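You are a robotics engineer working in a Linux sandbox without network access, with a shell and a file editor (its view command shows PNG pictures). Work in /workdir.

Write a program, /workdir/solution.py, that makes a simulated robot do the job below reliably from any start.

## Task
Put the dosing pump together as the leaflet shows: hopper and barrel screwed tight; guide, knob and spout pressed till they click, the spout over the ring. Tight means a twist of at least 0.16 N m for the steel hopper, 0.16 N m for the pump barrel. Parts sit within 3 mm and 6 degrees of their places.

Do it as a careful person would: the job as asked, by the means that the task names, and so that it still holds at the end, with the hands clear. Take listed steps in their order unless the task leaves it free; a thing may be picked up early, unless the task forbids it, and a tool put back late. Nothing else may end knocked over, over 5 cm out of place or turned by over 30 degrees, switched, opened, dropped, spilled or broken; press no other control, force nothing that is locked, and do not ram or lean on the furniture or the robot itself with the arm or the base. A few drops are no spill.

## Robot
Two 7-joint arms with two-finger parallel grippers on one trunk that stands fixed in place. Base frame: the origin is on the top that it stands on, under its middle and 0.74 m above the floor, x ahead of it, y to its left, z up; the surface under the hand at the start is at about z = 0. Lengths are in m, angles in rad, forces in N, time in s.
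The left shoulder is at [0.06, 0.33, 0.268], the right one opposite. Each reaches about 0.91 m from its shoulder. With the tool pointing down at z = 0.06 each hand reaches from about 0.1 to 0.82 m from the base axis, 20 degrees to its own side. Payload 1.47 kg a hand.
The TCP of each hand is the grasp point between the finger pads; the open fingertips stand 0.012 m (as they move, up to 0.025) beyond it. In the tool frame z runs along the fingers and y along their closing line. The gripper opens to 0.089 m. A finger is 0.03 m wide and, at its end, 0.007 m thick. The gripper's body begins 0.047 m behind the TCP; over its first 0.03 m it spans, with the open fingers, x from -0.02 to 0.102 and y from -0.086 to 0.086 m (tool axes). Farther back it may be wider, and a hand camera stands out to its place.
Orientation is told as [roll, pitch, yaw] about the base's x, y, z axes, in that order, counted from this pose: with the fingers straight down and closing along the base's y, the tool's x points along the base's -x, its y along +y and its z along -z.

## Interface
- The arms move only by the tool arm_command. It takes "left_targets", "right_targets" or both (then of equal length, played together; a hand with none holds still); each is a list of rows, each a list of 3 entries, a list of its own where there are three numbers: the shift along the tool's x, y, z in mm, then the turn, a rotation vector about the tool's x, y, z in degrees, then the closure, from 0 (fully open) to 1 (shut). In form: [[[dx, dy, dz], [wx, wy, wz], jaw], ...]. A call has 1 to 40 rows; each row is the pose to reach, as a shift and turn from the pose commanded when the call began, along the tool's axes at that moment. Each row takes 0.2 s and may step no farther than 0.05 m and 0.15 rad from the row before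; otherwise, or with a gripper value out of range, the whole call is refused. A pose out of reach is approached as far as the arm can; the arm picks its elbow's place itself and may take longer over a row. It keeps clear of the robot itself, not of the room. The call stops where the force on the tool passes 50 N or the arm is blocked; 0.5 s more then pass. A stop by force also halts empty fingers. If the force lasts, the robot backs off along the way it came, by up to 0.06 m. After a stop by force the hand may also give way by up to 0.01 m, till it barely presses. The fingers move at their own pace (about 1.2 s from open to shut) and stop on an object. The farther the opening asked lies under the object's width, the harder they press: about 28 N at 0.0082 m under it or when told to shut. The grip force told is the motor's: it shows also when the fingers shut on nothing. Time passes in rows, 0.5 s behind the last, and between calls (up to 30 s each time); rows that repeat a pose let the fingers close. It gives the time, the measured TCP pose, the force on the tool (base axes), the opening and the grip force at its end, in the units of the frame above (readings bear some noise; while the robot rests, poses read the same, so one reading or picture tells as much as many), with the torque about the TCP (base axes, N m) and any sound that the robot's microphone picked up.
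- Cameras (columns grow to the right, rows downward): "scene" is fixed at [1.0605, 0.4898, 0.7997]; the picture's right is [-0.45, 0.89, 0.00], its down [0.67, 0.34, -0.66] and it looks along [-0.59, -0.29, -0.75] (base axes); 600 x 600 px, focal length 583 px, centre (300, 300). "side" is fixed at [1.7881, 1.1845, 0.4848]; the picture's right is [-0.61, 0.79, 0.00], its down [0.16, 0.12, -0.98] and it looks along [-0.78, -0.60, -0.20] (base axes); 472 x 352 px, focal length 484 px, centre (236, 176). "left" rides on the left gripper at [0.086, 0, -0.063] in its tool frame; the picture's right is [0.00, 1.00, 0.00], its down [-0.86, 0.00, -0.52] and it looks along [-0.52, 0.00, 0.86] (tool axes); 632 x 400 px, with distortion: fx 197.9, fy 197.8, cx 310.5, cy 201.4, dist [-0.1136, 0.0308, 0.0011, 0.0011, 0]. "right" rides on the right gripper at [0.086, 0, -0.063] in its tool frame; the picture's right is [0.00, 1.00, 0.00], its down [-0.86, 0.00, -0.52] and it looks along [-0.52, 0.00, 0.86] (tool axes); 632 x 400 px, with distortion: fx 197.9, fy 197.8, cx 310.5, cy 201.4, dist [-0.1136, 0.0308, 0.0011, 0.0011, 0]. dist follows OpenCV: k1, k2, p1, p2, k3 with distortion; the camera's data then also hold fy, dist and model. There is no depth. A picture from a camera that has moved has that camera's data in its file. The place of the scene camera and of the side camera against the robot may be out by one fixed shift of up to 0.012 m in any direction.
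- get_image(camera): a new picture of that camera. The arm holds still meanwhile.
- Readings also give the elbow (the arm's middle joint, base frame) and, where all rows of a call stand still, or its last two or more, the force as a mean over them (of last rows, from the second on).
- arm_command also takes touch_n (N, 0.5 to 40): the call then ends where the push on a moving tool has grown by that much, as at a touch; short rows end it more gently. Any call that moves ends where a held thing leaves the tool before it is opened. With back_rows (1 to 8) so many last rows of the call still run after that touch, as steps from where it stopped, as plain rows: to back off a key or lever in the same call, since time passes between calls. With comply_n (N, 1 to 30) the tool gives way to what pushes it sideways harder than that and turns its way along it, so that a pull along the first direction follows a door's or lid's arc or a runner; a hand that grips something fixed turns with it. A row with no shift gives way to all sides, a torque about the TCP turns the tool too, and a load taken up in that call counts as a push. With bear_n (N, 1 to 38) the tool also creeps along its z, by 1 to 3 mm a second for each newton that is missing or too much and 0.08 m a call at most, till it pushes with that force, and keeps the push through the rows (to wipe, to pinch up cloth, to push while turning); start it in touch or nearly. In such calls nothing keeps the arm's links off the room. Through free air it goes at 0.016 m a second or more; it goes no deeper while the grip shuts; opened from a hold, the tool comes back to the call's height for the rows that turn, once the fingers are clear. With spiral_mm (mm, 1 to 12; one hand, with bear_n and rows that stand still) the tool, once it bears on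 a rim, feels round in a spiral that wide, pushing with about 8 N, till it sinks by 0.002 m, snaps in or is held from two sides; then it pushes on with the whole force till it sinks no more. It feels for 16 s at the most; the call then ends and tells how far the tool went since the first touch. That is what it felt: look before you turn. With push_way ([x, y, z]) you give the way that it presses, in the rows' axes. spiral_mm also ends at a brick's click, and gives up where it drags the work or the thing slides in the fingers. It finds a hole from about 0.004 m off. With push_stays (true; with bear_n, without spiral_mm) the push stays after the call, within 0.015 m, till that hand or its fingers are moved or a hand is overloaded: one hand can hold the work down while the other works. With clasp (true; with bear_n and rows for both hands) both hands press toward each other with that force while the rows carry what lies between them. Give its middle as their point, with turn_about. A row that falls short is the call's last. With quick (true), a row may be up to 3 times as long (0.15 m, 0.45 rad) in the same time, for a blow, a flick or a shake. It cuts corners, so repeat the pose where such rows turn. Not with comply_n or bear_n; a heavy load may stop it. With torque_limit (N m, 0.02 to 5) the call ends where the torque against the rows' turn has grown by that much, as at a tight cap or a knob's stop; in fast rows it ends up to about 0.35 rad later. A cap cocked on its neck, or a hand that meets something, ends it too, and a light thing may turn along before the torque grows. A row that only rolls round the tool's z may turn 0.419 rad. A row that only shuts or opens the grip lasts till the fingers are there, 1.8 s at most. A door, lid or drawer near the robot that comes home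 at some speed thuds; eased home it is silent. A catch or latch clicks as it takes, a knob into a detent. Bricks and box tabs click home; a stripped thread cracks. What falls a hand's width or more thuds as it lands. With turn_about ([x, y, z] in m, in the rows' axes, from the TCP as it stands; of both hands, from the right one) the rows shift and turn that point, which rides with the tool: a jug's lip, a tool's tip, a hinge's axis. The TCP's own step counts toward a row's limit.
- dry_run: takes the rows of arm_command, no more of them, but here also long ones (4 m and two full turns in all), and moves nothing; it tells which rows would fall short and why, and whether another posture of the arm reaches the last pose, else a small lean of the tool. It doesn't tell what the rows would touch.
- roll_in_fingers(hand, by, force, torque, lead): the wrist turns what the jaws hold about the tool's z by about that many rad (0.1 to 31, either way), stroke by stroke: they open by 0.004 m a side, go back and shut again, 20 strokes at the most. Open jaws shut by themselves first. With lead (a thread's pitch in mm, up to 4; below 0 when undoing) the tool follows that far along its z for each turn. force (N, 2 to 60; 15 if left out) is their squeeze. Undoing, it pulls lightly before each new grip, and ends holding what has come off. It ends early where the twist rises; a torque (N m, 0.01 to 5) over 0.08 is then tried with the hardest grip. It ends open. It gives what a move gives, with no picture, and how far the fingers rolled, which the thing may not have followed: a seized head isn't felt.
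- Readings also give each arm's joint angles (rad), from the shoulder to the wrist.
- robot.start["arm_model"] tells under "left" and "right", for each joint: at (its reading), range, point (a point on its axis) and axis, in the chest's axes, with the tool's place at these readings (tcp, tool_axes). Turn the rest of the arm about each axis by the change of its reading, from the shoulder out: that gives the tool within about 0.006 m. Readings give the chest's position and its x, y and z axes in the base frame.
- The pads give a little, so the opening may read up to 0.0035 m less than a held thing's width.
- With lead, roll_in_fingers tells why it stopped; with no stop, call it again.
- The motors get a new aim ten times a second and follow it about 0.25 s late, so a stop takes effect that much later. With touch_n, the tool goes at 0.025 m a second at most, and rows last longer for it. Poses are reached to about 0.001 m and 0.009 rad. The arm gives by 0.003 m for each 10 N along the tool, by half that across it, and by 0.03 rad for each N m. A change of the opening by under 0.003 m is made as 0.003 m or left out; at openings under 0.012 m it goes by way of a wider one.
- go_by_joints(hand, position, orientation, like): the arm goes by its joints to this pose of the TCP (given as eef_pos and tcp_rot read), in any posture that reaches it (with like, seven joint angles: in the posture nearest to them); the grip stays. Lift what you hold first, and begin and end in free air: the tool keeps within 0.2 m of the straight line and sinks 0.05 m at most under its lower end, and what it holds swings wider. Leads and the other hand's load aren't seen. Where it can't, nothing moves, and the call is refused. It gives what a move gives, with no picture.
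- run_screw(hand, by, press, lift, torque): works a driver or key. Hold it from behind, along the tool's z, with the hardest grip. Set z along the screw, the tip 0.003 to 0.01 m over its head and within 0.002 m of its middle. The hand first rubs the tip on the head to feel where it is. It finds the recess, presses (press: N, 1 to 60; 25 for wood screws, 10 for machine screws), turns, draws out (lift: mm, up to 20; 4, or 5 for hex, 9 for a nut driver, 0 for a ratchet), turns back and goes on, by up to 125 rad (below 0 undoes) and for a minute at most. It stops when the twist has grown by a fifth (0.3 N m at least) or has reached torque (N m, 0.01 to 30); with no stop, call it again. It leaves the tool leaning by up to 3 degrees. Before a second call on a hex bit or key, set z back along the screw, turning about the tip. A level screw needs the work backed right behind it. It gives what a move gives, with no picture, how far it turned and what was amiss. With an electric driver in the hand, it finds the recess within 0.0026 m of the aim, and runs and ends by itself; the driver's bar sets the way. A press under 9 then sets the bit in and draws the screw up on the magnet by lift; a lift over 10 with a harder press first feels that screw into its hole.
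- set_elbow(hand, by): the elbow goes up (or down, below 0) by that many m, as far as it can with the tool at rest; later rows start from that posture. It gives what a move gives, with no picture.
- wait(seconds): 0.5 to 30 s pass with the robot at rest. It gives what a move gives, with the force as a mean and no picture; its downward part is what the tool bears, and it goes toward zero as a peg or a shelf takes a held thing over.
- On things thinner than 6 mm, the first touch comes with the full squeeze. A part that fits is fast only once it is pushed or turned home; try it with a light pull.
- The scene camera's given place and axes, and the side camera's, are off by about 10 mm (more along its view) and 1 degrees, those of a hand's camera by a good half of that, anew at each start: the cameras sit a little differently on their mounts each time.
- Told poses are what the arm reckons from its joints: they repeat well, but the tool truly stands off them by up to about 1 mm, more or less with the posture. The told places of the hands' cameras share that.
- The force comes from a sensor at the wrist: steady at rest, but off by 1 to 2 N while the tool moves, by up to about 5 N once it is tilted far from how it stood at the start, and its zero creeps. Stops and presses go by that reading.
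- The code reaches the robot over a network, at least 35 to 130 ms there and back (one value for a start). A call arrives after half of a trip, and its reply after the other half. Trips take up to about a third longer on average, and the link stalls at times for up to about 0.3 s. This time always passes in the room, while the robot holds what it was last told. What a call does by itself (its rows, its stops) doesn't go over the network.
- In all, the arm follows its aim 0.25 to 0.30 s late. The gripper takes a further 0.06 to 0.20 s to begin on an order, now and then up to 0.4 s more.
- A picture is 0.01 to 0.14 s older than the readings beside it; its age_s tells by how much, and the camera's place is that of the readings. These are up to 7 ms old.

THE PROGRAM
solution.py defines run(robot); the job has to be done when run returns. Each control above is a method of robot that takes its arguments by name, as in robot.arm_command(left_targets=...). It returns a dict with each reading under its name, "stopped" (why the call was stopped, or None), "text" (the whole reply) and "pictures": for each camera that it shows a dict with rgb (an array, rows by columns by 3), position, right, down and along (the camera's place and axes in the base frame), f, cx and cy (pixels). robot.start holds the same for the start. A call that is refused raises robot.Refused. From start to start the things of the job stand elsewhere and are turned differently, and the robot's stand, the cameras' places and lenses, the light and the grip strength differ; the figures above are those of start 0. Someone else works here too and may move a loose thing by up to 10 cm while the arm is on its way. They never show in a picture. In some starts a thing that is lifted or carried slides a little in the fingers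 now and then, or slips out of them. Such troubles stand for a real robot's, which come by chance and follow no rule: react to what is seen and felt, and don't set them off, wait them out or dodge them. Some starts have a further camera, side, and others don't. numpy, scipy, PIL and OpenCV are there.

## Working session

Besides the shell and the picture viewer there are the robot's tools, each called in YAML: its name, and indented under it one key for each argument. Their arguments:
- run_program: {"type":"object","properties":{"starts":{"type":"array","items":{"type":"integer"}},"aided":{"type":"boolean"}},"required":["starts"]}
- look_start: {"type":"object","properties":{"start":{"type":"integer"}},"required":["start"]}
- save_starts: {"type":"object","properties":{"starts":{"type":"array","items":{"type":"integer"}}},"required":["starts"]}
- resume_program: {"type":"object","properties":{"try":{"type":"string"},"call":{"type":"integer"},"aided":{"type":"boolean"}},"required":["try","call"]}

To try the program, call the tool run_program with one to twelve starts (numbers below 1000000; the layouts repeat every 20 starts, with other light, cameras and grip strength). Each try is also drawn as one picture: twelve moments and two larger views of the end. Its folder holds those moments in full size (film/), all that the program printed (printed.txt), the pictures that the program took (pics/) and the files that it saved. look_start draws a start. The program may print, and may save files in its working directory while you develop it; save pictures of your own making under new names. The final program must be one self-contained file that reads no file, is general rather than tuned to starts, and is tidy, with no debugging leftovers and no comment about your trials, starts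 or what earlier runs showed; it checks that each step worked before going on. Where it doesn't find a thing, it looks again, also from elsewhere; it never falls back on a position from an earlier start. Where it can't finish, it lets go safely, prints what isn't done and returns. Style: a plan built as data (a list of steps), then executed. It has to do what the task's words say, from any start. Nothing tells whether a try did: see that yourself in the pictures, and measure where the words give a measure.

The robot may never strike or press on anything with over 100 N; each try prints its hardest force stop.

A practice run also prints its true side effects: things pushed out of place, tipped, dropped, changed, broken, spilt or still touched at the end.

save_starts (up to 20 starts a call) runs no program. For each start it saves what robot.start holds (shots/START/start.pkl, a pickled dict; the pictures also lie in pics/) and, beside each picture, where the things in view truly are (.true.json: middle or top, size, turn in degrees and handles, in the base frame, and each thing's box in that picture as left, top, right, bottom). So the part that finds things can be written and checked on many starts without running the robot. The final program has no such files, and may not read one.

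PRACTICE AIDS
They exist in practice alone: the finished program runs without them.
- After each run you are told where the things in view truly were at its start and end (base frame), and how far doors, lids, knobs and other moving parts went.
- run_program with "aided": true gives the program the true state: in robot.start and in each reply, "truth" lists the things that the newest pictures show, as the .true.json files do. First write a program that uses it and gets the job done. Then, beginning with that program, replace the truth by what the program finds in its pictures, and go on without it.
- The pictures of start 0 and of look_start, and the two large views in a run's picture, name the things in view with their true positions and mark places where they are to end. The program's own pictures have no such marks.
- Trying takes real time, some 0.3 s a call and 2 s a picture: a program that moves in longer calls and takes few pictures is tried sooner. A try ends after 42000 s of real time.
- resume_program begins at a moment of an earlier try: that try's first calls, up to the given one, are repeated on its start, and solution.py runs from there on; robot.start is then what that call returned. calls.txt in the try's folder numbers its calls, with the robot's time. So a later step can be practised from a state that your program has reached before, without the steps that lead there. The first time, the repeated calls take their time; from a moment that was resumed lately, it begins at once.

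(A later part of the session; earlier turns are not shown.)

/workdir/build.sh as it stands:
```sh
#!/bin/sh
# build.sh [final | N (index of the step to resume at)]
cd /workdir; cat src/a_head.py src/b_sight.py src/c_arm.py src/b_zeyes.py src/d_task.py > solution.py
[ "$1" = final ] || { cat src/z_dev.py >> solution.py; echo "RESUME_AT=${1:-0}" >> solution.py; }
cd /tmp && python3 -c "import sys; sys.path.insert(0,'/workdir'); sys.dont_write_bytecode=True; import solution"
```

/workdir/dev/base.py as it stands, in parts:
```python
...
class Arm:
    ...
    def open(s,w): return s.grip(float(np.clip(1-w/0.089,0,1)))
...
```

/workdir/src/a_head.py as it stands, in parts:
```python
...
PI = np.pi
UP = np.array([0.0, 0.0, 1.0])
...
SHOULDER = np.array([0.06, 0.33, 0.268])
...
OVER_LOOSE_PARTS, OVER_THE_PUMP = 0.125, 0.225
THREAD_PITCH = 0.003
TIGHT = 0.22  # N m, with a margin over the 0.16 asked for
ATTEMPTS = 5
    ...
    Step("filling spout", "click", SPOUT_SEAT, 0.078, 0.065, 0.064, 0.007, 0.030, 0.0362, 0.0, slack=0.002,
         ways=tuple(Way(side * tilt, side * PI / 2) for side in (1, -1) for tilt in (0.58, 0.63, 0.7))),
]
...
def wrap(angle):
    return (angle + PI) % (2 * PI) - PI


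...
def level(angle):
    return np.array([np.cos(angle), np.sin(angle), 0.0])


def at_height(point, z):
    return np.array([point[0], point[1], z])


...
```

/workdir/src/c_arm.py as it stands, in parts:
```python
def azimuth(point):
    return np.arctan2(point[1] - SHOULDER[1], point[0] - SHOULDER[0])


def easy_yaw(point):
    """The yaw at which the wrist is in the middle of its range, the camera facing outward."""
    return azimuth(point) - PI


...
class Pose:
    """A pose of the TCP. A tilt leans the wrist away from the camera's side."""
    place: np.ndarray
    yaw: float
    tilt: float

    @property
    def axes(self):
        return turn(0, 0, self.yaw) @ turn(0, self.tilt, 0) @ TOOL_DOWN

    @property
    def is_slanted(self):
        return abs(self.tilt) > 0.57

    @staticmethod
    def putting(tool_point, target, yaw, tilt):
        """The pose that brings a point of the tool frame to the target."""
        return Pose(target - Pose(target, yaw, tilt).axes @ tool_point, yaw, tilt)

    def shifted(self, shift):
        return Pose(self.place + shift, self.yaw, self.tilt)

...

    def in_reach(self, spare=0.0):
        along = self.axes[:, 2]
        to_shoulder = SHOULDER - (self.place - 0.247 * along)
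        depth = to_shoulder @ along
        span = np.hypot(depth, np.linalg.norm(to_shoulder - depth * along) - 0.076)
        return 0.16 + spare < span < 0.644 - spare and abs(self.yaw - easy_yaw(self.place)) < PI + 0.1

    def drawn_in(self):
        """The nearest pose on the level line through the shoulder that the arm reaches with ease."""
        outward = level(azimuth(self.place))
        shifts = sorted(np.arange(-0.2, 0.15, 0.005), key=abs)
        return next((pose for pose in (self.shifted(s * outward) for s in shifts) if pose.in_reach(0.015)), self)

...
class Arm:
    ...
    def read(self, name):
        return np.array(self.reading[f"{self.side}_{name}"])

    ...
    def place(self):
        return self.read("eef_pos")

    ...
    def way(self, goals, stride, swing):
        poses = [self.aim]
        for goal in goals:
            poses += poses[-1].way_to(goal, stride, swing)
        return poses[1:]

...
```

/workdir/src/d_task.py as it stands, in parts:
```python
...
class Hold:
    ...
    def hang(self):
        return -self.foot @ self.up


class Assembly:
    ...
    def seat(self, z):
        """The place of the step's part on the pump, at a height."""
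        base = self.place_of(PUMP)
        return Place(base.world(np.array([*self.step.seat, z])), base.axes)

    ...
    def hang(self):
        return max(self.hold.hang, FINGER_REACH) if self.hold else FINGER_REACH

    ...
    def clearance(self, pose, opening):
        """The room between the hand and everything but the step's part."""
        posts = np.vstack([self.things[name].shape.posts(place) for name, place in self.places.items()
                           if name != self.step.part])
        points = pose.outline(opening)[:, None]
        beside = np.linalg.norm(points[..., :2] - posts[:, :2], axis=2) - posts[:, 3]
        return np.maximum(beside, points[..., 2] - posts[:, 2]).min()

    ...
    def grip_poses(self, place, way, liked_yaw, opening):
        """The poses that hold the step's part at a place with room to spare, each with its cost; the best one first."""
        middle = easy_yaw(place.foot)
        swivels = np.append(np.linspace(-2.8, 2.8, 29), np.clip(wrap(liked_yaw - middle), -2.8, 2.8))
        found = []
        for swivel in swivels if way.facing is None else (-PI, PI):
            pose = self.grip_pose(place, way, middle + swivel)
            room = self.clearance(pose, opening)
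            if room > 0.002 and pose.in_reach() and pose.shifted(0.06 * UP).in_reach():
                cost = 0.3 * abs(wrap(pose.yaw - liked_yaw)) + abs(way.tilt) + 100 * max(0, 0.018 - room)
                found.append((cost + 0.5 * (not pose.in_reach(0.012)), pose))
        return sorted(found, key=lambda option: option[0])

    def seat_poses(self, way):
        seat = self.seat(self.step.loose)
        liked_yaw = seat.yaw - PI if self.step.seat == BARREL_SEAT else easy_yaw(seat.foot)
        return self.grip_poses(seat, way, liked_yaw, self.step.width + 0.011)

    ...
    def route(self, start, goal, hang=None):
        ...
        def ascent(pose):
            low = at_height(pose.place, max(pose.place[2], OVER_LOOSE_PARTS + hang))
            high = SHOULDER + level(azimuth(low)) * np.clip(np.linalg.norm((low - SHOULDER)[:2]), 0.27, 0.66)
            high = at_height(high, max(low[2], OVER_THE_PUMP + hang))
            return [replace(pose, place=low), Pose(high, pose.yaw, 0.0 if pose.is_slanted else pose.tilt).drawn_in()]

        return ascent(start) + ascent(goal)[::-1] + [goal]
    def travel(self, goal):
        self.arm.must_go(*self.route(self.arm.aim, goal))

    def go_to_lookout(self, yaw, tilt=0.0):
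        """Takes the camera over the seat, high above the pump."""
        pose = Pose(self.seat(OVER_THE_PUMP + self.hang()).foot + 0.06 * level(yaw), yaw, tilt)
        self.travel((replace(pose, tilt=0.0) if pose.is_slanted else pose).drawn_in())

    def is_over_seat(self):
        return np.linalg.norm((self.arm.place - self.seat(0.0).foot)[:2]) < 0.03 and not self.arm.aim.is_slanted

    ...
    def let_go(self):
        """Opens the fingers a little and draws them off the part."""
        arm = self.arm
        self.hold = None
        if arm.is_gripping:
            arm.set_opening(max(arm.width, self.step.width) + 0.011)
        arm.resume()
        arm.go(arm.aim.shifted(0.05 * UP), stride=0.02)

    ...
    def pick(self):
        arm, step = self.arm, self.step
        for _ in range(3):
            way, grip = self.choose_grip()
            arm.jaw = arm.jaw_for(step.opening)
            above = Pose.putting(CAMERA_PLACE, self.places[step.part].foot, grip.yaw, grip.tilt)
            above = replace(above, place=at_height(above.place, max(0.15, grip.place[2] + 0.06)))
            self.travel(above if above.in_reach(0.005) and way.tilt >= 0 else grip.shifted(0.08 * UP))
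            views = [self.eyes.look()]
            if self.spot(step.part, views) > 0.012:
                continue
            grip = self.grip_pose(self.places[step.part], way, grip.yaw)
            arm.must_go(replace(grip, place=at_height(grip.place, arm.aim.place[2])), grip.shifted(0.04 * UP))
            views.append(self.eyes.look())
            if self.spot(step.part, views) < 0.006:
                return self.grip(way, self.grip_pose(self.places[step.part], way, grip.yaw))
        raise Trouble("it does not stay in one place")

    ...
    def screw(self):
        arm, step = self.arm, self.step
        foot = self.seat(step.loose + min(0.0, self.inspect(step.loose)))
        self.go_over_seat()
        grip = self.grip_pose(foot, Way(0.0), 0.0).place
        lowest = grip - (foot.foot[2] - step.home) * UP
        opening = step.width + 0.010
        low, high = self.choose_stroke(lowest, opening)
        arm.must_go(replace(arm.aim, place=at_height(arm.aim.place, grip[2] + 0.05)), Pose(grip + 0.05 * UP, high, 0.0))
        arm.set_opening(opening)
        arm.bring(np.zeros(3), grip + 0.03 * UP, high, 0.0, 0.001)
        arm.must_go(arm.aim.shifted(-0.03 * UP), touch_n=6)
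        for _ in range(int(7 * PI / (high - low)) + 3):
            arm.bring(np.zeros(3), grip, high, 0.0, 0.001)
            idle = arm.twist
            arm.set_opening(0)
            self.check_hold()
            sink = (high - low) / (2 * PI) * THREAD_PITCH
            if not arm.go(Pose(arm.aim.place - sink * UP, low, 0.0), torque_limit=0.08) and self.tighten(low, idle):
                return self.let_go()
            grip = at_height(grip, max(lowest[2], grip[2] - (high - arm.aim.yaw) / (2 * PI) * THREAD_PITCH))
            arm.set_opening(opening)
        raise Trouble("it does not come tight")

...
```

```bash
cd /workdir; python3 - <<'E'
def sub(p,pairs):
    s=open(p).read()
    for a,b in pairs:
        assert s.count(a)==1,(a,s.count(a))
        s=s.replace(a,b)
    open(p,'w').write(s)
open('dev/ed.py','w').write('''def sub(p,*pairs):
    p='/workdir/src/'+p; s=open(p).read()
    for a,b in pairs:
        assert s.count(a)==1,(a,s.count(a))
        s=s.replace(a,b)
    open(p,'w').write(s)
''')
sub('src/a_head.py',[('(0.58, 0.63, 0.7)','(0.52, 0.58, 0.64, 0.7)'),
("THREAD_PITCH = 0.003\n","RELEASE = 0.010  # how far the fingers open to come off a part\nTHREAD_PITCH = 0.003\n")])
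sub('src/c_arm.py',[('''    @property
    def is_slanted(self):
        return abs(self.tilt) > 0.57

''',''),
('''    def in_reach(self, spare=0.0):
        along''','''    @property
    def leeway(self):
        """How far the pose lies within the arm's reach."""
        along'''),
('''        return 0.16 + spare < span < 0.644 - spare and abs(self.yaw - easy_yaw(self.place)) < PI + 0.1
''','''        return min(span - 0.16, 0.646 - span, PI + 0.1 - abs(self.yaw - easy_yaw(self.place)))

    def raised(self, z):
        """The highest pose straight above, up to a height, that the arm reaches."""
        rises = np.arange(z - self.place[2], 0.0, -0.005)
        return next((pose for pose in (self.shifted(rise * UP) for rise in rises) if pose.leeway > 0.002), self)
'''),
('if pose.in_reach(0.015))','if pose.leeway > 0.017)')])
sub('src/d_task.py',[('''            room = self.clearance(pose, opening)
            if room > 0.002 and pose.in_reach() and pose.shifted(0.06 * UP).in_reach():
                cost = 0.3 * abs(wrap(pose.yaw - liked_yaw)) + abs(way.tilt) + 100 * max(0, 0.018 - room)
                found.append((cost + 0.5 * (not pose.in_reach(0.012)), pose))
''','''            room = self.clearance(pose, opening)
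            leeway = min(pose.leeway, pose.shifted((0.06 if self.step.is_round else 0.03) * UP).leeway)
            if room > 0.002 and leeway > 0:
                strain = 100 * max(0, 0.018 - room) + 60 * max(0, 0.012 - leeway)
                found.append((strain + 0.3 * abs(wrap(pose.yaw - liked_yaw)) + abs(way.tilt), pose))
'''),
('liked_yaw, self.step.width + 0.011)','liked_yaw, self.step.width + RELEASE)'),
('''            low = at_height(pose.place, max(pose.place[2], OVER_LOOSE_PARTS + hang))
            high = SHOULDER + level(azimuth(low)) * np.clip(np.linalg.norm((low - SHOULDER)[:2]), 0.27, 0.66)
            high = at_height(high, max(low[2], OVER_THE_PUMP + hang))
            return [replace(pose, place=low), Pose(high, pose.yaw, 0.0 if pose.is_slanted else pose.tilt).drawn_in()]
''','''            high = SHOULDER + level(azimuth(pose.place)) * np.clip(np.linalg.norm((pose.place - SHOULDER)[:2]), 0.27, 0.66)
            high = at_height(high, max(pose.place[2], OVER_THE_PUMP + hang))
            return [pose.raised(OVER_LOOSE_PARTS + hang), Pose(high, pose.yaw, pose.tilt * self.step.is_round).drawn_in()]
'''),
('''        pose = Pose(self.seat(OVER_THE_PUMP + self.hang()).foot + 0.06 * level(yaw), yaw, tilt)
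        self.travel((replace(pose, tilt=0.0) if pose.is_slanted else pose).drawn_in())
''','''        place = self.seat(OVER_THE_PUMP + self.hang()).foot + 0.06 * level(yaw)
        self.travel(Pose(place, yaw, tilt * self.step.is_round).drawn_in())
'''),
('< 0.03 and not self.arm.aim.is_slanted','< 0.03 and self.step.is_round'),
('max(arm.width, self.step.width) + 0.011','max(arm.width, self.step.width) + RELEASE'),
('opening = step.width + 0.010','opening = step.width + RELEASE'),
('above.in_reach(0.005)','above.leeway > 0.005'),
])
E
./build.sh 7; grep -n "in_reach\|is_slanted" solution.py
```

```text
(no output)
```

resume_program:
  try: "017_start6"
  call: 315
  aided: true

```text
start 6: the program ran to its end; ended at 607 s after 50 calls; force stops 0; side effects: none; picture: runs/023_start6/film.png
truly, at the start (base frame, m): dosing pump base middle [0.561, 0.224, 0.045], turned -102.0 degrees; inlet valve middle [0.694, 0.313, 0.018], turned -179.0 degrees; pump piston middle [0.334, 0.162, 0.056], turned -172.0 degrees; hopper lid middle [0.774, 0.3, 0.018], turned -179.0 degrees; steel hopper middle [0.771, 0.195, 0.053], turned -179.0 degrees; pump barrel middle [0.254, 0.151, 0.042], turned -172.0 degrees; rod guide middle [0.326, 0.227, 0.012], turned -172.0 degrees; piston knob middle [0.317, 0.293, 0.016], turned -172.0 degrees; filling spout middle [0.241, 0.278, 0.052], turned -172.0 degrees; dosing pump leaflet middle [0.464, -0.112, 0.133], turned -176.0 degrees; washed pump tray middle [0.286, 0.216, 0.02], turned -172.0 degrees
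truly, at the end (base frame, m): dosing pump base middle [0.561, 0.224, 0.045], turned -102.0 degrees; pump piston middle [0.579, 0.211, 0.13], turned 117.0 degrees; hopper lid middle [0.594, 0.279, 0.183], turned 179.0 degrees; steel hopper middle [0.594, 0.28, 0.127], turned -164.0 degrees; pump barrel middle [0.579, 0.212, 0.116], turned 139.0 degrees; rod guide middle [0.579, 0.212, 0.152], turned 129.0 degrees; piston knob middle [0.579, 0.211, 0.186], turned 90.0 degrees; filling spout middle [0.544, 0.16, 0.091], turned -103.0 degrees; dosing pump leaflet middle [0.464, -0.112, 0.133], turned -176.0 degrees; washed pump tray middle [0.286, 0.216, 0.02], turned -172.0 degrees; washed hopper tray middle [0.74, 0.249, 0.006], turned -179.0 degrees
```

```bash
cd /workdir; cat runs/023*/log.txt | cut -c1-230 | tail -40
```

```text
#1 attempt filling spout
#1 survey 
     FIND [244.7, 254.9, 24.5] y-172.4 share 0.63
     FIND [560.9, 223.2, 0.0] y-102.3 share 0.54
  mount [-4.2, 1.9, -15.9, -4.4, 14.1, -1.2]
     follow 9 [244.6, 255.1, 24.5] y-172.2 share 0.62
     follow 9 [561.5, 223.2, 0.0] y-102.3 share 0.63
    grip Way(tilt=-0.52, facing=-1.5707963267948966) swivel -1.00
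     follow 1 [244.9, 255.1, 24.5] y-171.8 share 0.71
    spot filling spout pic 10 moved 0.7 TRUE [241.0, 278.0] y-172.0 t1 z[24.0, 80.0]
     follow 1 [245.0, 254.7, 24.5] y-172.0 share 0.68
     follow 2 [244.9, 254.9, 24.5] y-171.9 share 0.71
    spot filling spout pic 11 moved 0.3 TRUE [241.0, 278.0] y-172.0 t1 z[24.0, 80.0]
#26 grip 
   #30 t578 touch_=6 p [246.4, 242.9, 88.6] rot [0.0, -0.52, 1.71] F [1.0, -1.5, 0.9] Tz 0.06 w29.9   
#32 carry 
     follow 1 [561.5, 223.1, 0.0] y-102.3 share 0.63
    spot pump base pic 12 moved 0.1 TRUE [561.0, 224.0] y-102.0 t0 z[0.0, 90.0]
     follow 1 [561.8, 223.6, 0.0] y-102.3 share 0.54
     follow 2 [561.6, 223.5, 0.0] y-102.3 share 0.58
    spot pump base pic 13 moved 0.4 TRUE [561.0, 224.0] y-102.0 t0 z[0.0, 90.0]
#39 lower 
   #40 t593 touch_=3 p [579.2, 152.5, 128.6] rot [0.0, -0.53, 2.93] F [1.2, 0.5, 2.7] Tz 0.05 w6.4 foot [566.9, 154.9, 64.7] w 1 (left hand): the force on the too 
    DOWN filling spout [566.9, 154.9, 64.7] seat [567.0, 154.7, 65.0] TRUE [544.0, 160.0] y-103.0 t1 z[65.0, 120.0]
     follow 1 [561.2, 224.0, 0.0] y-102.8 share 0.47
    spot pump base pic 14 moved 1.2 TRUE [561.0, 224.0] y-102.0 t0 z[0.0, 90.0]
#41 press 
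   #42 t596 bear_n=10 comply=2 p [579.4, 152.6, 128.5] rot [0.0, -0.53, 2.92] F [1.3, 0.2, 9.1] Tz 0.04 w6.4 foot [567.1, 155.0, 64.6]  
   #43 t597 bear_n=18 comply=2 p [579.8, 152.8, 128.1] rot [0.01, -0.54, 2.92] F [-0.3, 1.3, 17.9] Tz 0.06 w6.4 foot [566.7, 155.0, 64.3]  
   #44 t599 bear_n=25 comply=2 p [580.3, 152.3, 123.4] rot [0.01, -0.54, 2.92] F [-1.8, 1.7, 23.4] Tz 0.08 w6.4 foot [567.2, 154.5, 59.6]  ['heard: snap']
   #45 t600 touch_=2 p [580.0, 152.3, 123.4] rot [0.01, -0.54, 2.92] F [5.3, -0.7, 1.2] Tz 0.07 w6.4 foot [567.1, 154.4, 59.6] w 2 (left hand): the force on the too 
#47 inspect 
     follow 1 [561.4, 223.3, 0.0] y-102.4 share 0.59
    spot pump base pic 15 moved 1.3 TRUE [561.0, 224.0] y-102.0 t0 z[0.0, 90.0]
     swing -0.2 share 0.41 TRUE [544.0, 160.0] y-103.0 t0 z[64.0, 118.0]
PRINT filling spout: done
#49 withdraw 
end calls 50 t 606.8 cpu 34
```

```bash
cd /workdir; ./build.sh 0; cat > dev/sum.sh <<'E'
#!/bin/sh
# sum.sh RUN : compact summary of the logs of a run
for d in /workdir/runs/$1_*; do echo "== $(basename $d)"; grep -E "RIM|PRINT.*: [^d]|Not done|recover|survey|spiral|dry:|left the tool|end calls|moved [0-9]*[3-9]\.|moved [0-9][0-9]" $d/log.txt | cut -c1-${2:-170} | head -${3:-25}; done
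E
chmod +x dev/sum.sh
```

```text
(no output)
```

run_program:
  starts: [1,2,3,7,11,14]
  aided: true

```text
start 1: the program ran to its end; ended at 635 s after 383 calls; force stops 0; side effects: none; picture: runs/024_start1/film.png
truly, at the start (base frame, m): dosing pump base middle [0.491, 0.206, 0.045], turned -104.0 degrees; inlet valve middle [0.713, 0.304, 0.018], turned 170.0 degrees; pump piston middle [0.325, 0.17, 0.056], turned 180.0 degrees; hopper lid middle [0.789, 0.276, 0.018], turned 170.0 degrees; steel hopper middle [0.766, 0.173, 0.053], turned 170.0 degrees; pump barrel middle [0.245, 0.17, 0.042], turned 180.0 degrees; rod guide middle [0.327, 0.235, 0.012], turned 180.0 degrees; piston knob middle [0.327, 0.302, 0.016], turned 180.0 degrees; filling spout middle [0.25, 0.298, 0.052], turned 180.0 degrees; dosing pump leaflet middle [0.525, -0.097, 0.133], turned 171.0 degrees; washed pump tray middle [0.285, 0.23, 0.02], turned 180.0 degrees
truly, at the end (base frame, m): dosing pump base middle [0.491, 0.206, 0.045], turned -104.0 degrees; inlet valve middle [0.526, 0.261, 0.092], turned 164.0 degrees; pump piston middle [0.508, 0.193, 0.13], turned 109.0 degrees; hopper lid middle [0.525, 0.261, 0.183], turned 164.0 degrees; steel hopper middle [0.525, 0.261, 0.127], turned -177.0 degrees; pump barrel middle [0.508, 0.193, 0.116], turned 125.0 degrees; rod guide middle [0.508, 0.193, 0.152], turned 130.0 degrees; piston knob middle [0.508, 0.193, 0.186], turned 83.0 degrees; filling spout middle [0.472, 0.143, 0.091], turned -105.0 degrees; dosing pump leaflet middle [0.525, -0.097, 0.133], turned 171.0 degrees; washed pump tray middle [0.285, 0.23, 0.02], turned 180.0 degrees; washed hopper tray middle [0.746, 0.233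, 0.006], turned 170.0 degrees
filling spout: the fingers did not get hold of it

start 2: the program ran to its end; ended at 671 s after 388 calls; force stops 0; side effects: none; picture: runs/024_start2/film.png
truly, at the start (base frame, m): dosing pump base middle [0.506, 0.285, 0.045], turned 144.0 degrees; inlet valve middle [0.712, 0.292, 0.018], turned -178.0 degrees; pump piston middle [0.325, 0.17, 0.056], turned 180.0 degrees; hopper lid middle [0.793, 0.28, 0.018], turned -178.0 degrees; steel hopper middle [0.792, 0.175, 0.053], turned -178.0 degrees; pump barrel middle [0.245, 0.17, 0.042], turned 180.0 degrees; rod guide middle [0.327, 0.235, 0.012], turned 180.0 degrees; piston knob middle [0.327, 0.302, 0.016], turned 180.0 degrees; filling spout middle [0.25, 0.298, 0.052], turned 180.0 degrees; dosing pump leaflet middle [0.414, -0.06, 0.133], turned 174.0 degrees; washed pump tray middle [0.285, 0.23, 0.02], turned 180.0 degrees
truly, at the end (base frame, m): dosing pump base middle [0.506, 0.285, 0.045], turned 144.0 degrees; inlet valve middle [0.544, 0.232, 0.092], turned 175.0 degrees; pump piston middle [0.488, 0.273, 0.13], turned -3.0 degrees; hopper lid middle [0.545, 0.232, 0.183], turned 175.0 degrees; steel hopper middle [0.545, 0.232, 0.127], turned -169.0 degrees; pump barrel middle [0.488, 0.273, 0.116], turned 17.0 degrees; rod guide middle [0.488, 0.273, 0.152], turned 18.0 degrees; piston knob middle [0.488, 0.273, 0.186], turned -76.0 degrees; filling spout middle [0.278, 0.058, 0.026], turned -141.0 degrees; washed pump tray middle [0.285, 0.23, 0.02], turned 180.0 degrees; dosing pump leaflet middle [0.414, -0.061, 0.133], turned 174.0 degrees; washed hopper tray middle [0.76, 0.229, 0.006], turned -178.0 degrees
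filling spout: the arm stopped short (stopped in row 9 (left hand): the held thing left the tool; the commanded pose is now the measured one)
filling spout: the filling spout is not where it was
filling spout: the filling spout is nowhere to be seen
filling spout: the filling spout is nowhere to be seen
filling spout: the filling spout is nowhere to be seen
Not done: filling spout (the filling spout is nowhere to be seen)

start 3: the program ran to its end; ended at 632 s after 382 calls; force stops 0; side effects: none; picture: runs/024_start3/film.png
truly, at the start (base frame, m): dosing pump base middle [0.539, 0.261, 0.045], turned 80.0 degrees; inlet valve middle [0.732, 0.305, 0.018], turned 168.0 degrees; pump piston middle [0.325, 0.17, 0.056], turned 180.0 degrees; hopper lid middle [0.807, 0.274, 0.018], turned 168.0 degrees; steel hopper middle [0.78, 0.172, 0.053], turned 168.0 degrees; pump barrel middle [0.245, 0.17, 0.042], turned 180.0 degrees; rod guide middle [0.327, 0.235, 0.012], turned 180.0 degrees; piston knob middle [0.327, 0.302, 0.016], turned 180.0 degrees; filling spout middle [0.25, 0.298, 0.052], turned -180.0 degrees; washed pump tray middle [0.285, 0.23, 0.02], turned 180.0 degrees; dosing pump leaflet middle [0.616, -0.08, 0.133], turned 170.0 degrees
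truly, at the end (base frame, m): dosing pump base middle [0.539, 0.261, 0.045], turned 80.0 degrees; inlet valve middle [0.508, 0.204, 0.092], turned 153.0 degrees; pump piston middle [0.521, 0.272, 0.13], turned -68.0 degrees; hopper lid middle [0.508, 0.203, 0.183], turned 156.0 degrees; steel hopper middle [0.508, 0.204, 0.127], turned 171.0 degrees; pump barrel middle [0.521, 0.272, 0.116], turned -48.0 degrees; rod guide middle [0.521, 0.272, 0.152], turned -45.0 degrees; piston knob middle [0.521, 0.272, 0.186], turned -93.0 degrees; filling spout middle [0.251, 0.299, 0.052], turned 176.0 degrees; washed pump tray middle [0.285, 0.23, 0.02], turned 180.0 degrees
filling spout: the fingers did not get hold of it
filling spout: the fingers did not get hold of it
filling spout: the fingers did not get hold of it
filling spout: the fingers did not get hold of it
filling spout: the fingers did not get hold of it
Not done: filling spout (the fingers did not get hold of it)

start 7: the program ran to its end; ended at 844 s after 464 calls; force stops 0; side effects: none; picture: runs/024_start7/film.png
truly, at the start (base frame, m): dosing pump base middle [0.561, 0.207, 0.045], turned 116.0 degrees; inlet valve middle [0.744, 0.318, 0.018], turned 174.0 degrees; pump piston middle [0.332, 0.168, 0.056], turned 179.0 degrees; hopper lid middle [0.823, 0.295, 0.018], turned 174.0 degrees; steel hopper middle [0.807, 0.191, 0.053], turned 174.0 degrees; pump barrel middle [0.252, 0.169, 0.042], turned 179.0 degrees; rod guide middle [0.335, 0.233, 0.012], turned 179.0 degrees; piston knob middle [0.335, 0.3, 0.016], turned 179.0 degrees; filling spout middle [0.258, 0.297, 0.052], turned 179.0 degrees; dosing pump leaflet middle [0.4, -0.063, 0.133], turned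 173.0 degrees; washed pump tray middle [0.293, 0.228, 0.02], turned 179.0 degrees
truly, at the end (base frame, m): dosing pump base middle [0.561, 0.207, 0.045], turned 116.0 degrees; inlet valve middle [0.571, 0.142, 0.092], turned 152.0 degrees; pump piston middle [0.54, 0.205, 0.13], turned -31.0 degrees; hopper lid middle [0.57, 0.142, 0.183], turned 153.0 degrees; steel hopper middle [0.57, 0.142, 0.127], turned 173.0 degrees; pump barrel middle [0.539, 0.205, 0.116], turned -15.0 degrees; rod guide middle [0.539, 0.205, 0.152], turned -12.0 degrees; piston knob middle [0.54, 0.205, 0.186], turned -57.0 degrees; filling spout middle [0.513, 0.334, 0.007], turned 2.0 degrees; washed pump tray middle [0.293, 0.228, 0.02], turned 179.0 degrees; dosing pump leaflet middle [0.4, -0.063, 0.133], turned 173.0 degrees; washed hopper tray middle [0.783, 0.248, 0.006], turned 174.0 degrees
filling spout: it slipped out of the fingers
filling spout: the filling spout is not where it was
filling spout: the filling spout is nowhere to be seen
filling spout: the filling spout is nowhere to be seen
filling spout: the filling spout is nowhere to be seen
Not done: filling spout (the filling spout is nowhere to be seen)

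start 11: the program ran to its end; ended at 539 s after 345 calls; force stops 0; side effects: none; picture: runs/024_start11/film.png
truly, at the start (base frame, m): dosing pump base middle [0.549, 0.169, 0.045], turned -69.0 degrees; inlet valve middle [0.718, 0.289, 0.018], turned -176.0 degrees; pump piston middle [0.33, 0.164, 0.056], turned -175.0 degrees; hopper lid middle [0.799, 0.279, 0.018], turned -176.0 degrees; steel hopper middle [0.8, 0.174, 0.053], turned -176.0 degrees; pump barrel middle [0.25, 0.157, 0.042], turned -175.0 degrees; rod guide middle [0.326, 0.229, 0.012], turned -175.0 degrees; piston knob middle [0.32, 0.296, 0.016], turned -175.0 degrees; filling spout middle [0.244, 0.285, 0.052], turned -175.0 degrees; dosing pump leaflet middle [0.583, -0.085, 0.133], turned 176.0 degrees; washed pump tray middle [0.285, 0.221, 0.02], turned -175.0 degrees
truly, at the end (base frame, m): dosing pump base middle [0.549, 0.169, 0.045], turned -69.0 degrees; inlet valve middle [0.546, 0.234, 0.092], turned 176.0 degrees; pump piston middle [0.57, 0.169, 0.13], turned 148.0 degrees; hopper lid middle [0.545, 0.234, 0.183], turned 177.0 degrees; steel hopper middle [0.545, 0.234, 0.127], turned -167.0 degrees; pump barrel middle [0.57, 0.169, 0.116], turned 167.0 degrees; rod guide middle [0.57, 0.169, 0.152], turned 160.0 degrees; piston knob middle [0.57, 0.169, 0.186], turned 123.0 degrees; filling spout middle [0.57, 0.107, 0.091], turned -70.0 degrees; dosing pump leaflet middle [0.583, -0.085, 0.133], turned 176.0 degrees; washed hopper tray middle [0.767, 0.227, 0.006], turned -176.0 degrees; washed pump tray middle [0.285, 0.221, 0.02], turned -175.0 degrees

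start 14: the program ran to its end; ended at 653 s after 391 calls; force stops 0; side effects: none; picture: runs/024_start14/film.png
truly, at the start (base frame, m): dosing pump base middle [0.517, 0.195, 0.045], turned -59.0 degrees; inlet valve middle [0.7, 0.322, 0.018], turned -173.0 degrees; pump piston middle [0.329, 0.164, 0.056], turned -175.0 degrees; hopper lid middle [0.781, 0.316, 0.018], turned -173.0 degrees; steel hopper middle [0.789, 0.211, 0.053], turned -173.0 degrees; pump barrel middle [0.25, 0.158, 0.042], turned -175.0 degrees; rod guide middle [0.326, 0.229, 0.012], turned -175.0 degrees; piston knob middle [0.321, 0.296, 0.016], turned -175.0 degrees; filling spout middle [0.244, 0.286, 0.052], turned -175.0 degrees; dosing pump leaflet middle [0.456, -0.073, 0.133], turned -178.0 degrees; washed pump tray middle [0.285, 0.221, 0.02], turned -175.0 degrees
truly, at the end (base frame, m): dosing pump base middle [0.517, 0.195, 0.045], turned -59.0 degrees; inlet valve middle [0.503, 0.258, 0.092], turned 179.0 degrees; pump piston middle [0.539, 0.198, 0.13], turned 157.0 degrees; hopper lid middle [0.502, 0.258, 0.183], turned -179.0 degrees; steel hopper middle [0.503, 0.258, 0.127], turned -164.0 degrees; pump barrel middle [0.538, 0.198, 0.116], turned 175.0 degrees; rod guide middle [0.538, 0.198, 0.152], turned 169.0 degrees; piston knob middle [0.539, 0.198, 0.186], turned 133.0 degrees; filling spout middle [0.257, 0.048, 0.007], turned -45.0 degrees; washed pump tray middle [0.285, 0.221, 0.02], turned -175.0 degrees; dosing pump leaflet middle [0.456, -0.075, 0.133], turned -178.0 degrees; washed hopper tray middle [0.753, 0.263, 0.006], turned -173.0 degrees
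filling spout: the arm stopped short (stopped in row 4 (left hand): the held thing left the tool; the commanded pose is now the measured one)
filling spout: the fingers did not get hold of it
filling spout: the filling spout is not where it was
filling spout: the filling spout is nowhere to be seen
filling spout: the filling spout is nowhere to be seen
Not done: filling spout (the filling spout is nowhere to be seen)
```

```bash
cd /workdir; dev/sum.sh 024
```

```text
== 024_start1
#1 survey 
    RIM hopper lid [525.1, 261.2, 173.2] seat [524.6, 260.9, 169.5] TRUE [526.0, 261.0] y166.0 t3 z[171.0, 203.0]
    RIM pump piston [508.1, 192.6, 150.5] seat [508.2, 193.1, 78.0] TRUE [508.0, 193.0] y107.0 t0 z[150.0, 254.0]
PRINT filling spout: the fingers did not get hold of it
#334 recover 
    RIM filling spout [492.2, 137.4, 77.1] seat [492.9, 137.1, 65.0] TRUE [469.0, 144.0] y-105.0 t2 z[78.0, 133.0]
    RIM filling spout [492.9, 137.6, 76.8] seat [492.8, 137.5, 65.0] TRUE [470.0, 144.0] y-104.0 t2 z[78.0, 133.0]
    RIM filling spout [492.7, 137.7, 76.8] seat [492.8, 137.4, 65.0] TRUE [469.0, 145.0] y-105.0 t2 z[78.0, 133.0]
   #372 t620 bear_n=5 spiral=4 p [509.4, 131.2, 126.6] rot [-0.0, -0.7, 2.9] F [-0.9, 1.3, 0.5] Tz 0.02 w6.5 foot [494.6, 135.1, 63.7] w 4 (left hand): it sank and bears 
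end calls 383 t 635.4 cpu 58
== 024_start11
#1 survey 
    RIM hopper lid [545.7, 233.6, 173.9] seat [545.9, 233.7, 169.5] TRUE [545.0, 234.0] y176.0 t0 z[174.0, 202.0]
    RIM pump piston [570.9, 168.9, 150.5] seat [571.2, 168.7, 78.0] TRUE [571.0, 169.0] y148.0 t0 z[151.0, 255.0]
end calls 345 t 539.2 cpu 58
== 024_start14
#1 survey 
    RIM hopper lid [503.6, 257.7, 173.4] seat [503.5, 257.9, 169.5] TRUE [503.0, 258.0] y179.0 t0 z[174.0, 202.0]
    RIM hopper lid [504.0, 257.4, 173.7] seat [503.8, 257.7, 169.5] TRUE [504.0, 258.0] y179.0 t2 z[173.0, 203.0]
    RIM hopper lid [503.5, 258.4, 172.4] seat [503.6, 258.0, 169.5] TRUE [503.0, 258.0] y179.0 t3 z[171.0, 202.0]
   #139 t264 bear_n=5 spiral=4 p [497.7, 258.5, 210.4] rot [-0.0, 0.28, 3.0] F [0.7, -0.3, 0.3] Tz 0.01 w17.5 foot [503.0, 257.8, 169.3] w 4 (left hand): it sank and bear
    RIM pump piston [539.5, 198.6, 151.0] seat [539.6, 198.3, 78.0] TRUE [539.0, 199.0] y157.0 t0 z[151.0, 255.0]
    RIM pump piston [539.6, 198.0, 150.6] seat [539.8, 198.3, 78.0] TRUE [539.0, 199.0] y157.0 t1 z[150.0, 255.0]
PRINT filling spout: the arm stopped short (stopped in row 4 (left hand): the held thing left the tool; the commanded pose is now the measured one)
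#332 recover 
PRINT filling spout: the fingers did not get hold of it
#343 recover 
PRINT filling spout: the filling spout is not where it was
#350 recover 
#351 survey 
PRINT filling spout: the filling spout is nowhere to be seen
#369 recover 
#370 survey 
PRINT filling spout: the filling spout is nowhere to be seen
#389 recover 
PRINT Not done: filling spout (the filling spout is nowhere to be seen)
end calls 391 t 652.9 cpu 75
== 024_start2
#1 survey 
PRINT filling spout: the arm stopped short (stopped in row 9 (left hand): the held thing left the tool; the commanded pose is now the measured one)
#321 recover 
PRINT filling spout: the filling spout is not where it was
#326 recover 
#327 survey 
PRINT filling spout: the filling spout is nowhere to be seen
#346 recover 
#347 survey 
PRINT filling spout: the filling spout is nowhere to be seen
#366 recover 
#367 survey 
PRINT filling spout: the filling spout is nowhere to be seen
#386 recover 
PRINT Not done: filling spout (the filling spout is nowhere to be seen)
end calls 388 t 671.0 cpu 82
== 024_start3
#1 survey 
    RIM rod guide [521.0, 270.4, 151.2] seat [520.7, 270.6, 146.0] TRUE [521.0, 271.0] y-46.0 t3 z[151.0, 168.0]
PRINT filling spout: the fingers did not get hold of it
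#330 recover 
PRINT filling spout: the fingers did not get hold of it
#344 recover 
PRINT filling spout: the fingers did not get hold of it
#358 recover 
PRINT filling spout: the fingers did not get hold of it
#368 recover 
    spot filling spout pic 59 moved 5.4 TRUE [252.0, 299.0] y176.0 t2 z[23.0, 80.0]
    spot filling spout pic 60 moved 4.8 TRUE [252.0, 299.0] y176.0 t2 z[23.0, 80.0]
PRINT filling spout: the fingers did not get hold of it
#379 recover 
PRINT Not done: filling spout (the fingers did not get hold of it)
end calls 382 t 632.4 cpu 70
== 024_start7
#1 survey 
    RIM inlet valve [568.8, 142.4, 87.1] seat [568.1, 141.2, 78.0] TRUE [570.0, 142.0] y153.0 t1 z[87.0, 116.0]
    RIM inlet valve [569.2, 141.3, 88.5] seat [568.9, 140.7, 78.0] TRUE [571.0, 141.0] y153.0 t1 z[89.0, 117.0]
    RIM inlet valve [568.9, 141.8, 88.3] seat [569.1, 140.7, 78.0] TRUE [571.0, 141.0] y153.0 t1 z[88.0, 117.0]
   #53 t104 bear_n=5 spiral=4 p [568.9, 142.8, 117.6] rot [0.0, -0.01, 2.78] F [-0.4, -0.2, 0.3] Tz 0.00 w12.8 foot [569.1, 142.7, 77.7] w 4 (left hand): it sank and bear
    RIM hopper lid [568.7, 142.0, 171.6] seat [568.5, 141.1, 169.5] TRUE [569.0, 142.0] y156.0 t0 z[174.0, 202.0]
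    RIM hopper lid [569.5, 141.9, 171.7] seat [568.7, 140.8, 169.5] TRUE [570.0, 141.0] y156.0 t0 z[174.0, 202.0]
    RIM pump barrel [537.6, 204.1, 89.6] seat [538.2, 204.1, 84.0] TRUE [538.0, 204.0] y-23.0 t0 z[90.0, 166.0]
    spot pump base pic 38 moved 3.7 TRUE [561.0, 207.0] y116.0 t0 z[0.0, 90.0]
    spot pump base pic 42 moved 3.0 TRUE [561.0, 207.0] y116.0 t0 z[0.0, 90.0]
    RIM rod guide [538.1, 204.6, 169.4] seat [538.4, 204.8, 146.0] TRUE [539.0, 204.0] y-12.0 t1 z[169.0, 185.0]
    spot pump base pic 51 moved 3.5 TRUE [561.0, 207.0] y116.0 t0 z[0.0, 90.0]
    spot filling spout pic 60 moved 4.3 TRUE [258.0, 297.0] y179.0 t1 z[24.0, 80.0]
    RIM filling spout [513.3, 256.0, 76.9] seat [512.1, 256.1, 65.0] TRUE [532.0, 264.0] y117.0 t4 z[75.0, 133.0]
    spot pump base pic 64 moved 4.2 TRUE [561.0, 207.0] y116.0 t0 z[0.0, 90.0]
    RIM filling spout [515.8, 257.5, 76.5] seat [515.8, 258.1, 65.0] TRUE [534.0, 266.0] y116.0 t5 z[73.0, 133.0]
    RIM filling spout [516.3, 257.3, 76.3] seat [515.9, 258.0, 65.0] TRUE [535.0, 265.0] y115.0 t7 z[72.0, 133.0]
   #395 t671 bear_n=5 spiral=4 p [504.1, 250.5, 134.6] rot [0.0, 0.7, -2.69] F [0.1, -0.3, -0.9] Tz 0.04 w0.0 foot [518.4, 257.2, 71.7] w 4 (left hand): the held thing le
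PRINT filling spout: it slipped out of the fingers
#396 recover 
PRINT filling spout: the filling spout is not where it was
#402 recover 
#403 survey 
PRINT filling spout: the filling spout is nowhere to be seen
#422 recover 
```

```bash
cd /workdir; for n in 1 2 3 7 14; do echo == $n; sed -n '/attempt filling/,$p' runs/024_start$n/log.txt | grep -v follow | cut -c1-200 | head -$([ $n = 1 -o $n = 7 ] && echo 28 || echo 13); done
```

```text
== 1
#322 attempt filling spout
    grip Way(tilt=-0.7, facing=-1.5707963267948966) swivel -1.21
    spot filling spout pic 52 moved 0.5 TRUE [250.0, 298.0] y180.0 t1 z[24.0, 80.0]
    spot filling spout pic 53 moved 0.3 TRUE [250.0, 298.0] y180.0 t1 z[24.0, 80.0]
#327 grip 
   #333 t562 touch_=6 p [249.1, 258.5, 88.0] rot [0.0, -0.71, 1.57] F [-0.6, 0.4, -0.5] Tz -0.06 w29.6   
PRINT filling spout: the fingers did not get hold of it
#334 recover 
#336 attempt filling spout
    grip Way(tilt=-0.7, facing=-1.5707963267948966) swivel -1.21
    spot filling spout pic 54 moved 1.8 TRUE [250.0, 298.0] y-179.0 t2 z[24.0, 80.0]
    spot filling spout pic 55 moved 0.3 TRUE [250.0, 298.0] y-179.0 t2 z[24.0, 80.0]
#341 grip 
   #347 t579 touch_=6 p [249.6, 259.9, 87.5] rot [0.01, -0.7, 1.57] F [-0.8, 0.4, -0.7] Tz -0.07 w29.9   
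#349 carry 
    spot pump base pic 56 moved 1.2 TRUE [491.0, 206.0] y-104.0 t0 z[0.0, 90.0]
    spot pump base pic 57 moved 0.3 TRUE [491.0, 206.0] y-104.0 t0 z[0.0, 90.0]
#356 lower 
   #357 t596 touch_=3 p [507.3, 133.5, 139.9] rot [0.0, -0.7, 2.89] F [-0.8, 0.0, -0.3] Tz 0.04 w6.5 foot [492.2, 137.4, 77.1] w 1 (left hand): the force on the too 
    RIM filling spout [492.2, 137.4, 77.1] seat [492.9, 137.1, 65.0] TRUE [469.0, 144.0] y-105.0 t2 z[78.0, 133.0]
    spot pump base pic 58 moved 0.7 TRUE [491.0, 206.0] y-104.0 t0 z[0.0, 90.0]
   #365 t604 touch_=3 p [507.8, 133.8, 139.7] rot [-0.0, -0.7, 2.9] F [-0.7, 0.1, -0.4] Tz 0.01 w6.5 foot [492.9, 137.6, 76.8] w 1 (left hand): the force on the too 
    RIM filling spout [492.9, 137.6, 76.8] seat [492.8, 137.5, 65.0] TRUE [470.0, 144.0] y-104.0 t2 z[78.0, 133.0]
    spot pump base pic 59 moved 0.3 TRUE [491.0, 206.0] y-104.0 t0 z[0.0, 90.0]
   #371 t610 touch_=3 p [507.5, 133.9, 139.7] rot [-0.0, -0.7, 2.9] F [-1.1, 0.2, -0.4] Tz 0.00 w6.5 foot [492.7, 137.7, 76.8] w 1 (left hand): the force on the too 
    RIM filling spout [492.7, 137.7, 76.8] seat [492.8, 137.4, 65.0] TRUE [469.0, 145.0] y-105.0 t2 z[78.0, 133.0]
   #372 t620 bear_n=5 spiral=4 p [509.4, 131.2, 126.6] rot [-0.0, -0.7, 2.9] F [-0.9, 1.3, 0.5] Tz 0.02 w6.5 foot [494.6, 135.1, 63.7] w 4 (left hand): it sank and bears ag ['the left tool went since 
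   #373 t621 touch_=3 p [509.4, 131.3, 126.6] rot [-0.0, -0.7, 2.9] F [-0.8, 0.8, -0.1] Tz 0.01 w6.5 foot [494.6, 135.1, 63.7] w 1 (left hand): the force on the too 
== 2
#310 attempt filling spout
    grip Way(tilt=0.7, facing=1.5707963267948966) swivel 1.91
    spot filling spout pic 49 moved 0.9 TRUE [250.0, 298.0] y180.0 t1 z[24.0, 80.0]
     FIND [261.2, 284.7, 24.5] y-53.7 share 0.28
    spot filling spout pic 50 moved 0.4 TRUE [250.0, 298.0] y180.0 t1 z[24.0, 80.0]
#315 grip 
   #317 t542 touch_=6 p [249.1, 258.5, 87.6] rot [-0.0, 0.7, -1.58] F [0.3, 0.1, -0.2] Tz 0.01 w29.6   
#319 carry 
   #321 t547  p [318.3, 236.1, 287.1] rot [-0.0, -0.0, -1.62] F [0.3, -0.5, -0.3] Tz 0.00 w0.0 foot [316.7, 207.3, 228.8] w 9 (left hand): the held thing left  ['heard: thud']
PRINT filling spout: the arm stopped short (stopped in row 9 (left hand): the held thing left the tool; the commanded pose is now the measured one)
#321 recover 
#323 attempt filling spout
    grip Way(tilt=0.7, facing=1.5707963267948966) swivel 1.93
== 3
#318 attempt filling spout
    grip Way(tilt=0.7, facing=1.5707963267948966) swivel 1.93
    spot filling spout pic 51 moved 1.6 TRUE [250.0, 298.0] y-180.0 t1 z[24.0, 80.0]
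    spot filling spout pic 52 moved 0.7 TRUE [250.0, 298.0] y-180.0 t1 z[24.0, 80.0]
#323 grip 
   #329 t565 touch_=6 p [248.7, 257.4, 88.7] rot [0.0, 0.71, -1.58] F [-0.1, 0.1, 0.1] Tz 0.01 w30.1   
PRINT filling spout: the fingers did not get hold of it
#330 recover 
#332 attempt filling spout
    grip Way(tilt=0.7, facing=1.5707963267948966) swivel 1.93
    spot filling spout pic 53 moved 0.4 TRUE [250.0, 299.0] y179.0 t2 z[24.0, 80.0]
     FIND [248.8, 273.4, 24.5] y176.5 share 0.33
    spot filling spout pic 54 moved 0.5 TRUE [250.0, 299.0] y179.0 t2 z[24.0, 80.0]
== 7
#361 attempt filling spout
    grip Way(tilt=0.7, facing=1.5707963267948966) swivel 1.90
    spot filling spout pic 60 moved 4.3 TRUE [258.0, 297.0] y179.0 t1 z[24.0, 80.0]
     FIND [258.7, 274.4, 24.5] y179.1 share 0.36
    spot filling spout pic 61 moved 1.2 TRUE [258.0, 297.0] y179.0 t1 z[24.0, 80.0]
#366 grip 
   #372 t636 touch_=6 p [257.1, 258.3, 87.3] rot [-0.01, 0.7, -1.59] F [0.6, 0.3, -0.4] Tz 0.07 w29.7   
#374 carry 
    spot pump base pic 62 moved 2.2 TRUE [561.0, 207.0] y116.0 t0 z[0.0, 90.0]
    spot pump base pic 63 moved 0.6 TRUE [561.0, 207.0] y116.0 t0 z[0.0, 90.0]
#381 lower 
   #382 t651 touch_=3 p [498.9, 248.5, 139.7] rot [-0.0, 0.71, -2.68] F [-0.3, -0.5, -0.5] Tz 0.06 w6.4 foot [513.3, 256.0, 76.9] w 1 (left hand): the force on the too 
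    RIM filling spout [513.3, 256.0, 76.9] seat [512.1, 256.1, 65.0] TRUE [532.0, 264.0] y117.0 t4 z[75.0, 133.0]
    spot pump base pic 64 moved 4.2 TRUE [561.0, 207.0] y116.0 t0 z[0.0, 90.0]
   #386 t655 touch_=3 p [501.2, 250.8, 139.3] rot [0.01, 0.7, -2.68] F [-0.4, -0.2, 0.1] Tz 0.03 w6.4 foot [515.8, 257.5, 76.5] w 1 (left hand): the force on the too 
    RIM filling spout [515.8, 257.5, 76.5] seat [515.8, 258.1, 65.0] TRUE [534.0, 266.0] y116.0 t5 z[73.0, 133.0]
    spot pump base pic 65 moved 0.3 TRUE [561.0, 207.0] y116.0 t0 z[0.0, 90.0]
   #394 t663 touch_=3 p [501.8, 250.7, 139.1] rot [0.01, 0.7, -2.69] F [-0.3, -0.4, -0.4] Tz 0.03 w6.4 foot [516.3, 257.3, 76.3] w 1 (left hand): the force on the too 
    RIM filling spout [516.3, 257.3, 76.3] seat [515.9, 258.0, 65.0] TRUE [535.0, 265.0] y115.0 t7 z[72.0, 133.0]
   #395 t671 bear_n=5 spiral=4 p [504.1, 250.5, 134.6] rot [0.0, 0.7, -2.69] F [0.1, -0.3, -0.9] Tz 0.04 w0.0 foot [518.4, 257.2, 71.7] w 4 (left hand): the held thing left  ['the left tool went since
   #396 t672 touch_=3 p [504.7, 250.6, 124.6] rot [0.0, 0.7, -2.69] F [0.2, -0.5, -0.6] Tz 0.07 w0.0 foot [519.0, 257.3, 61.7]  
PRINT filling spout: it slipped out of the fingers
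#396 recover 
#398 attempt filling spout
    grip Way(tilt=0.7, facing=1.5707963267948966) swivel 1.91
     FIND [253.1, 277.8, 24.5] y-89.9 share 0.17
PRINT filling spout: the filling spout is not where it was
#402 recover 
== 14
#319 attempt filling spout
    grip Way(tilt=-0.7, facing=-1.5707963267948966) swivel -1.08
    spot filling spout pic 56 moved 1.6 TRUE [244.0, 286.0] y-175.0 t1 z[24.0, 80.0]
    spot filling spout pic 57 moved 0.4 TRUE [244.0, 286.0] y-175.0 t1 z[24.0, 80.0]
#324 grip 
   #327 t543 touch_=6 p [248.2, 246.8, 88.4] rot [0.0, -0.7, 1.65] F [-0.3, -0.6, 0.7] Tz 0.06 w29.6   
#329 carry 
   #332 t552  p [518.3, 119.3, 289.7] rot [0.0, 0.0, -2.6] F [-0.3, -0.2, -0.1] Tz 0.00 w0.0 foot [543.0, 134.2, 230.8] w 4 (left hand): the held thing left  ['heard: thud, thud']
PRINT filling spout: the arm stopped short (stopped in row 4 (left hand): the held thing left the tool; the commanded pose is now the measured one)
#332 recover 
#334 attempt filling spout
    grip Way(tilt=-0.7, facing=-1.5707963267948966) swivel -1.07
     FIND [128.1, 377.3, 24.5] y118.3 share 0.33
```

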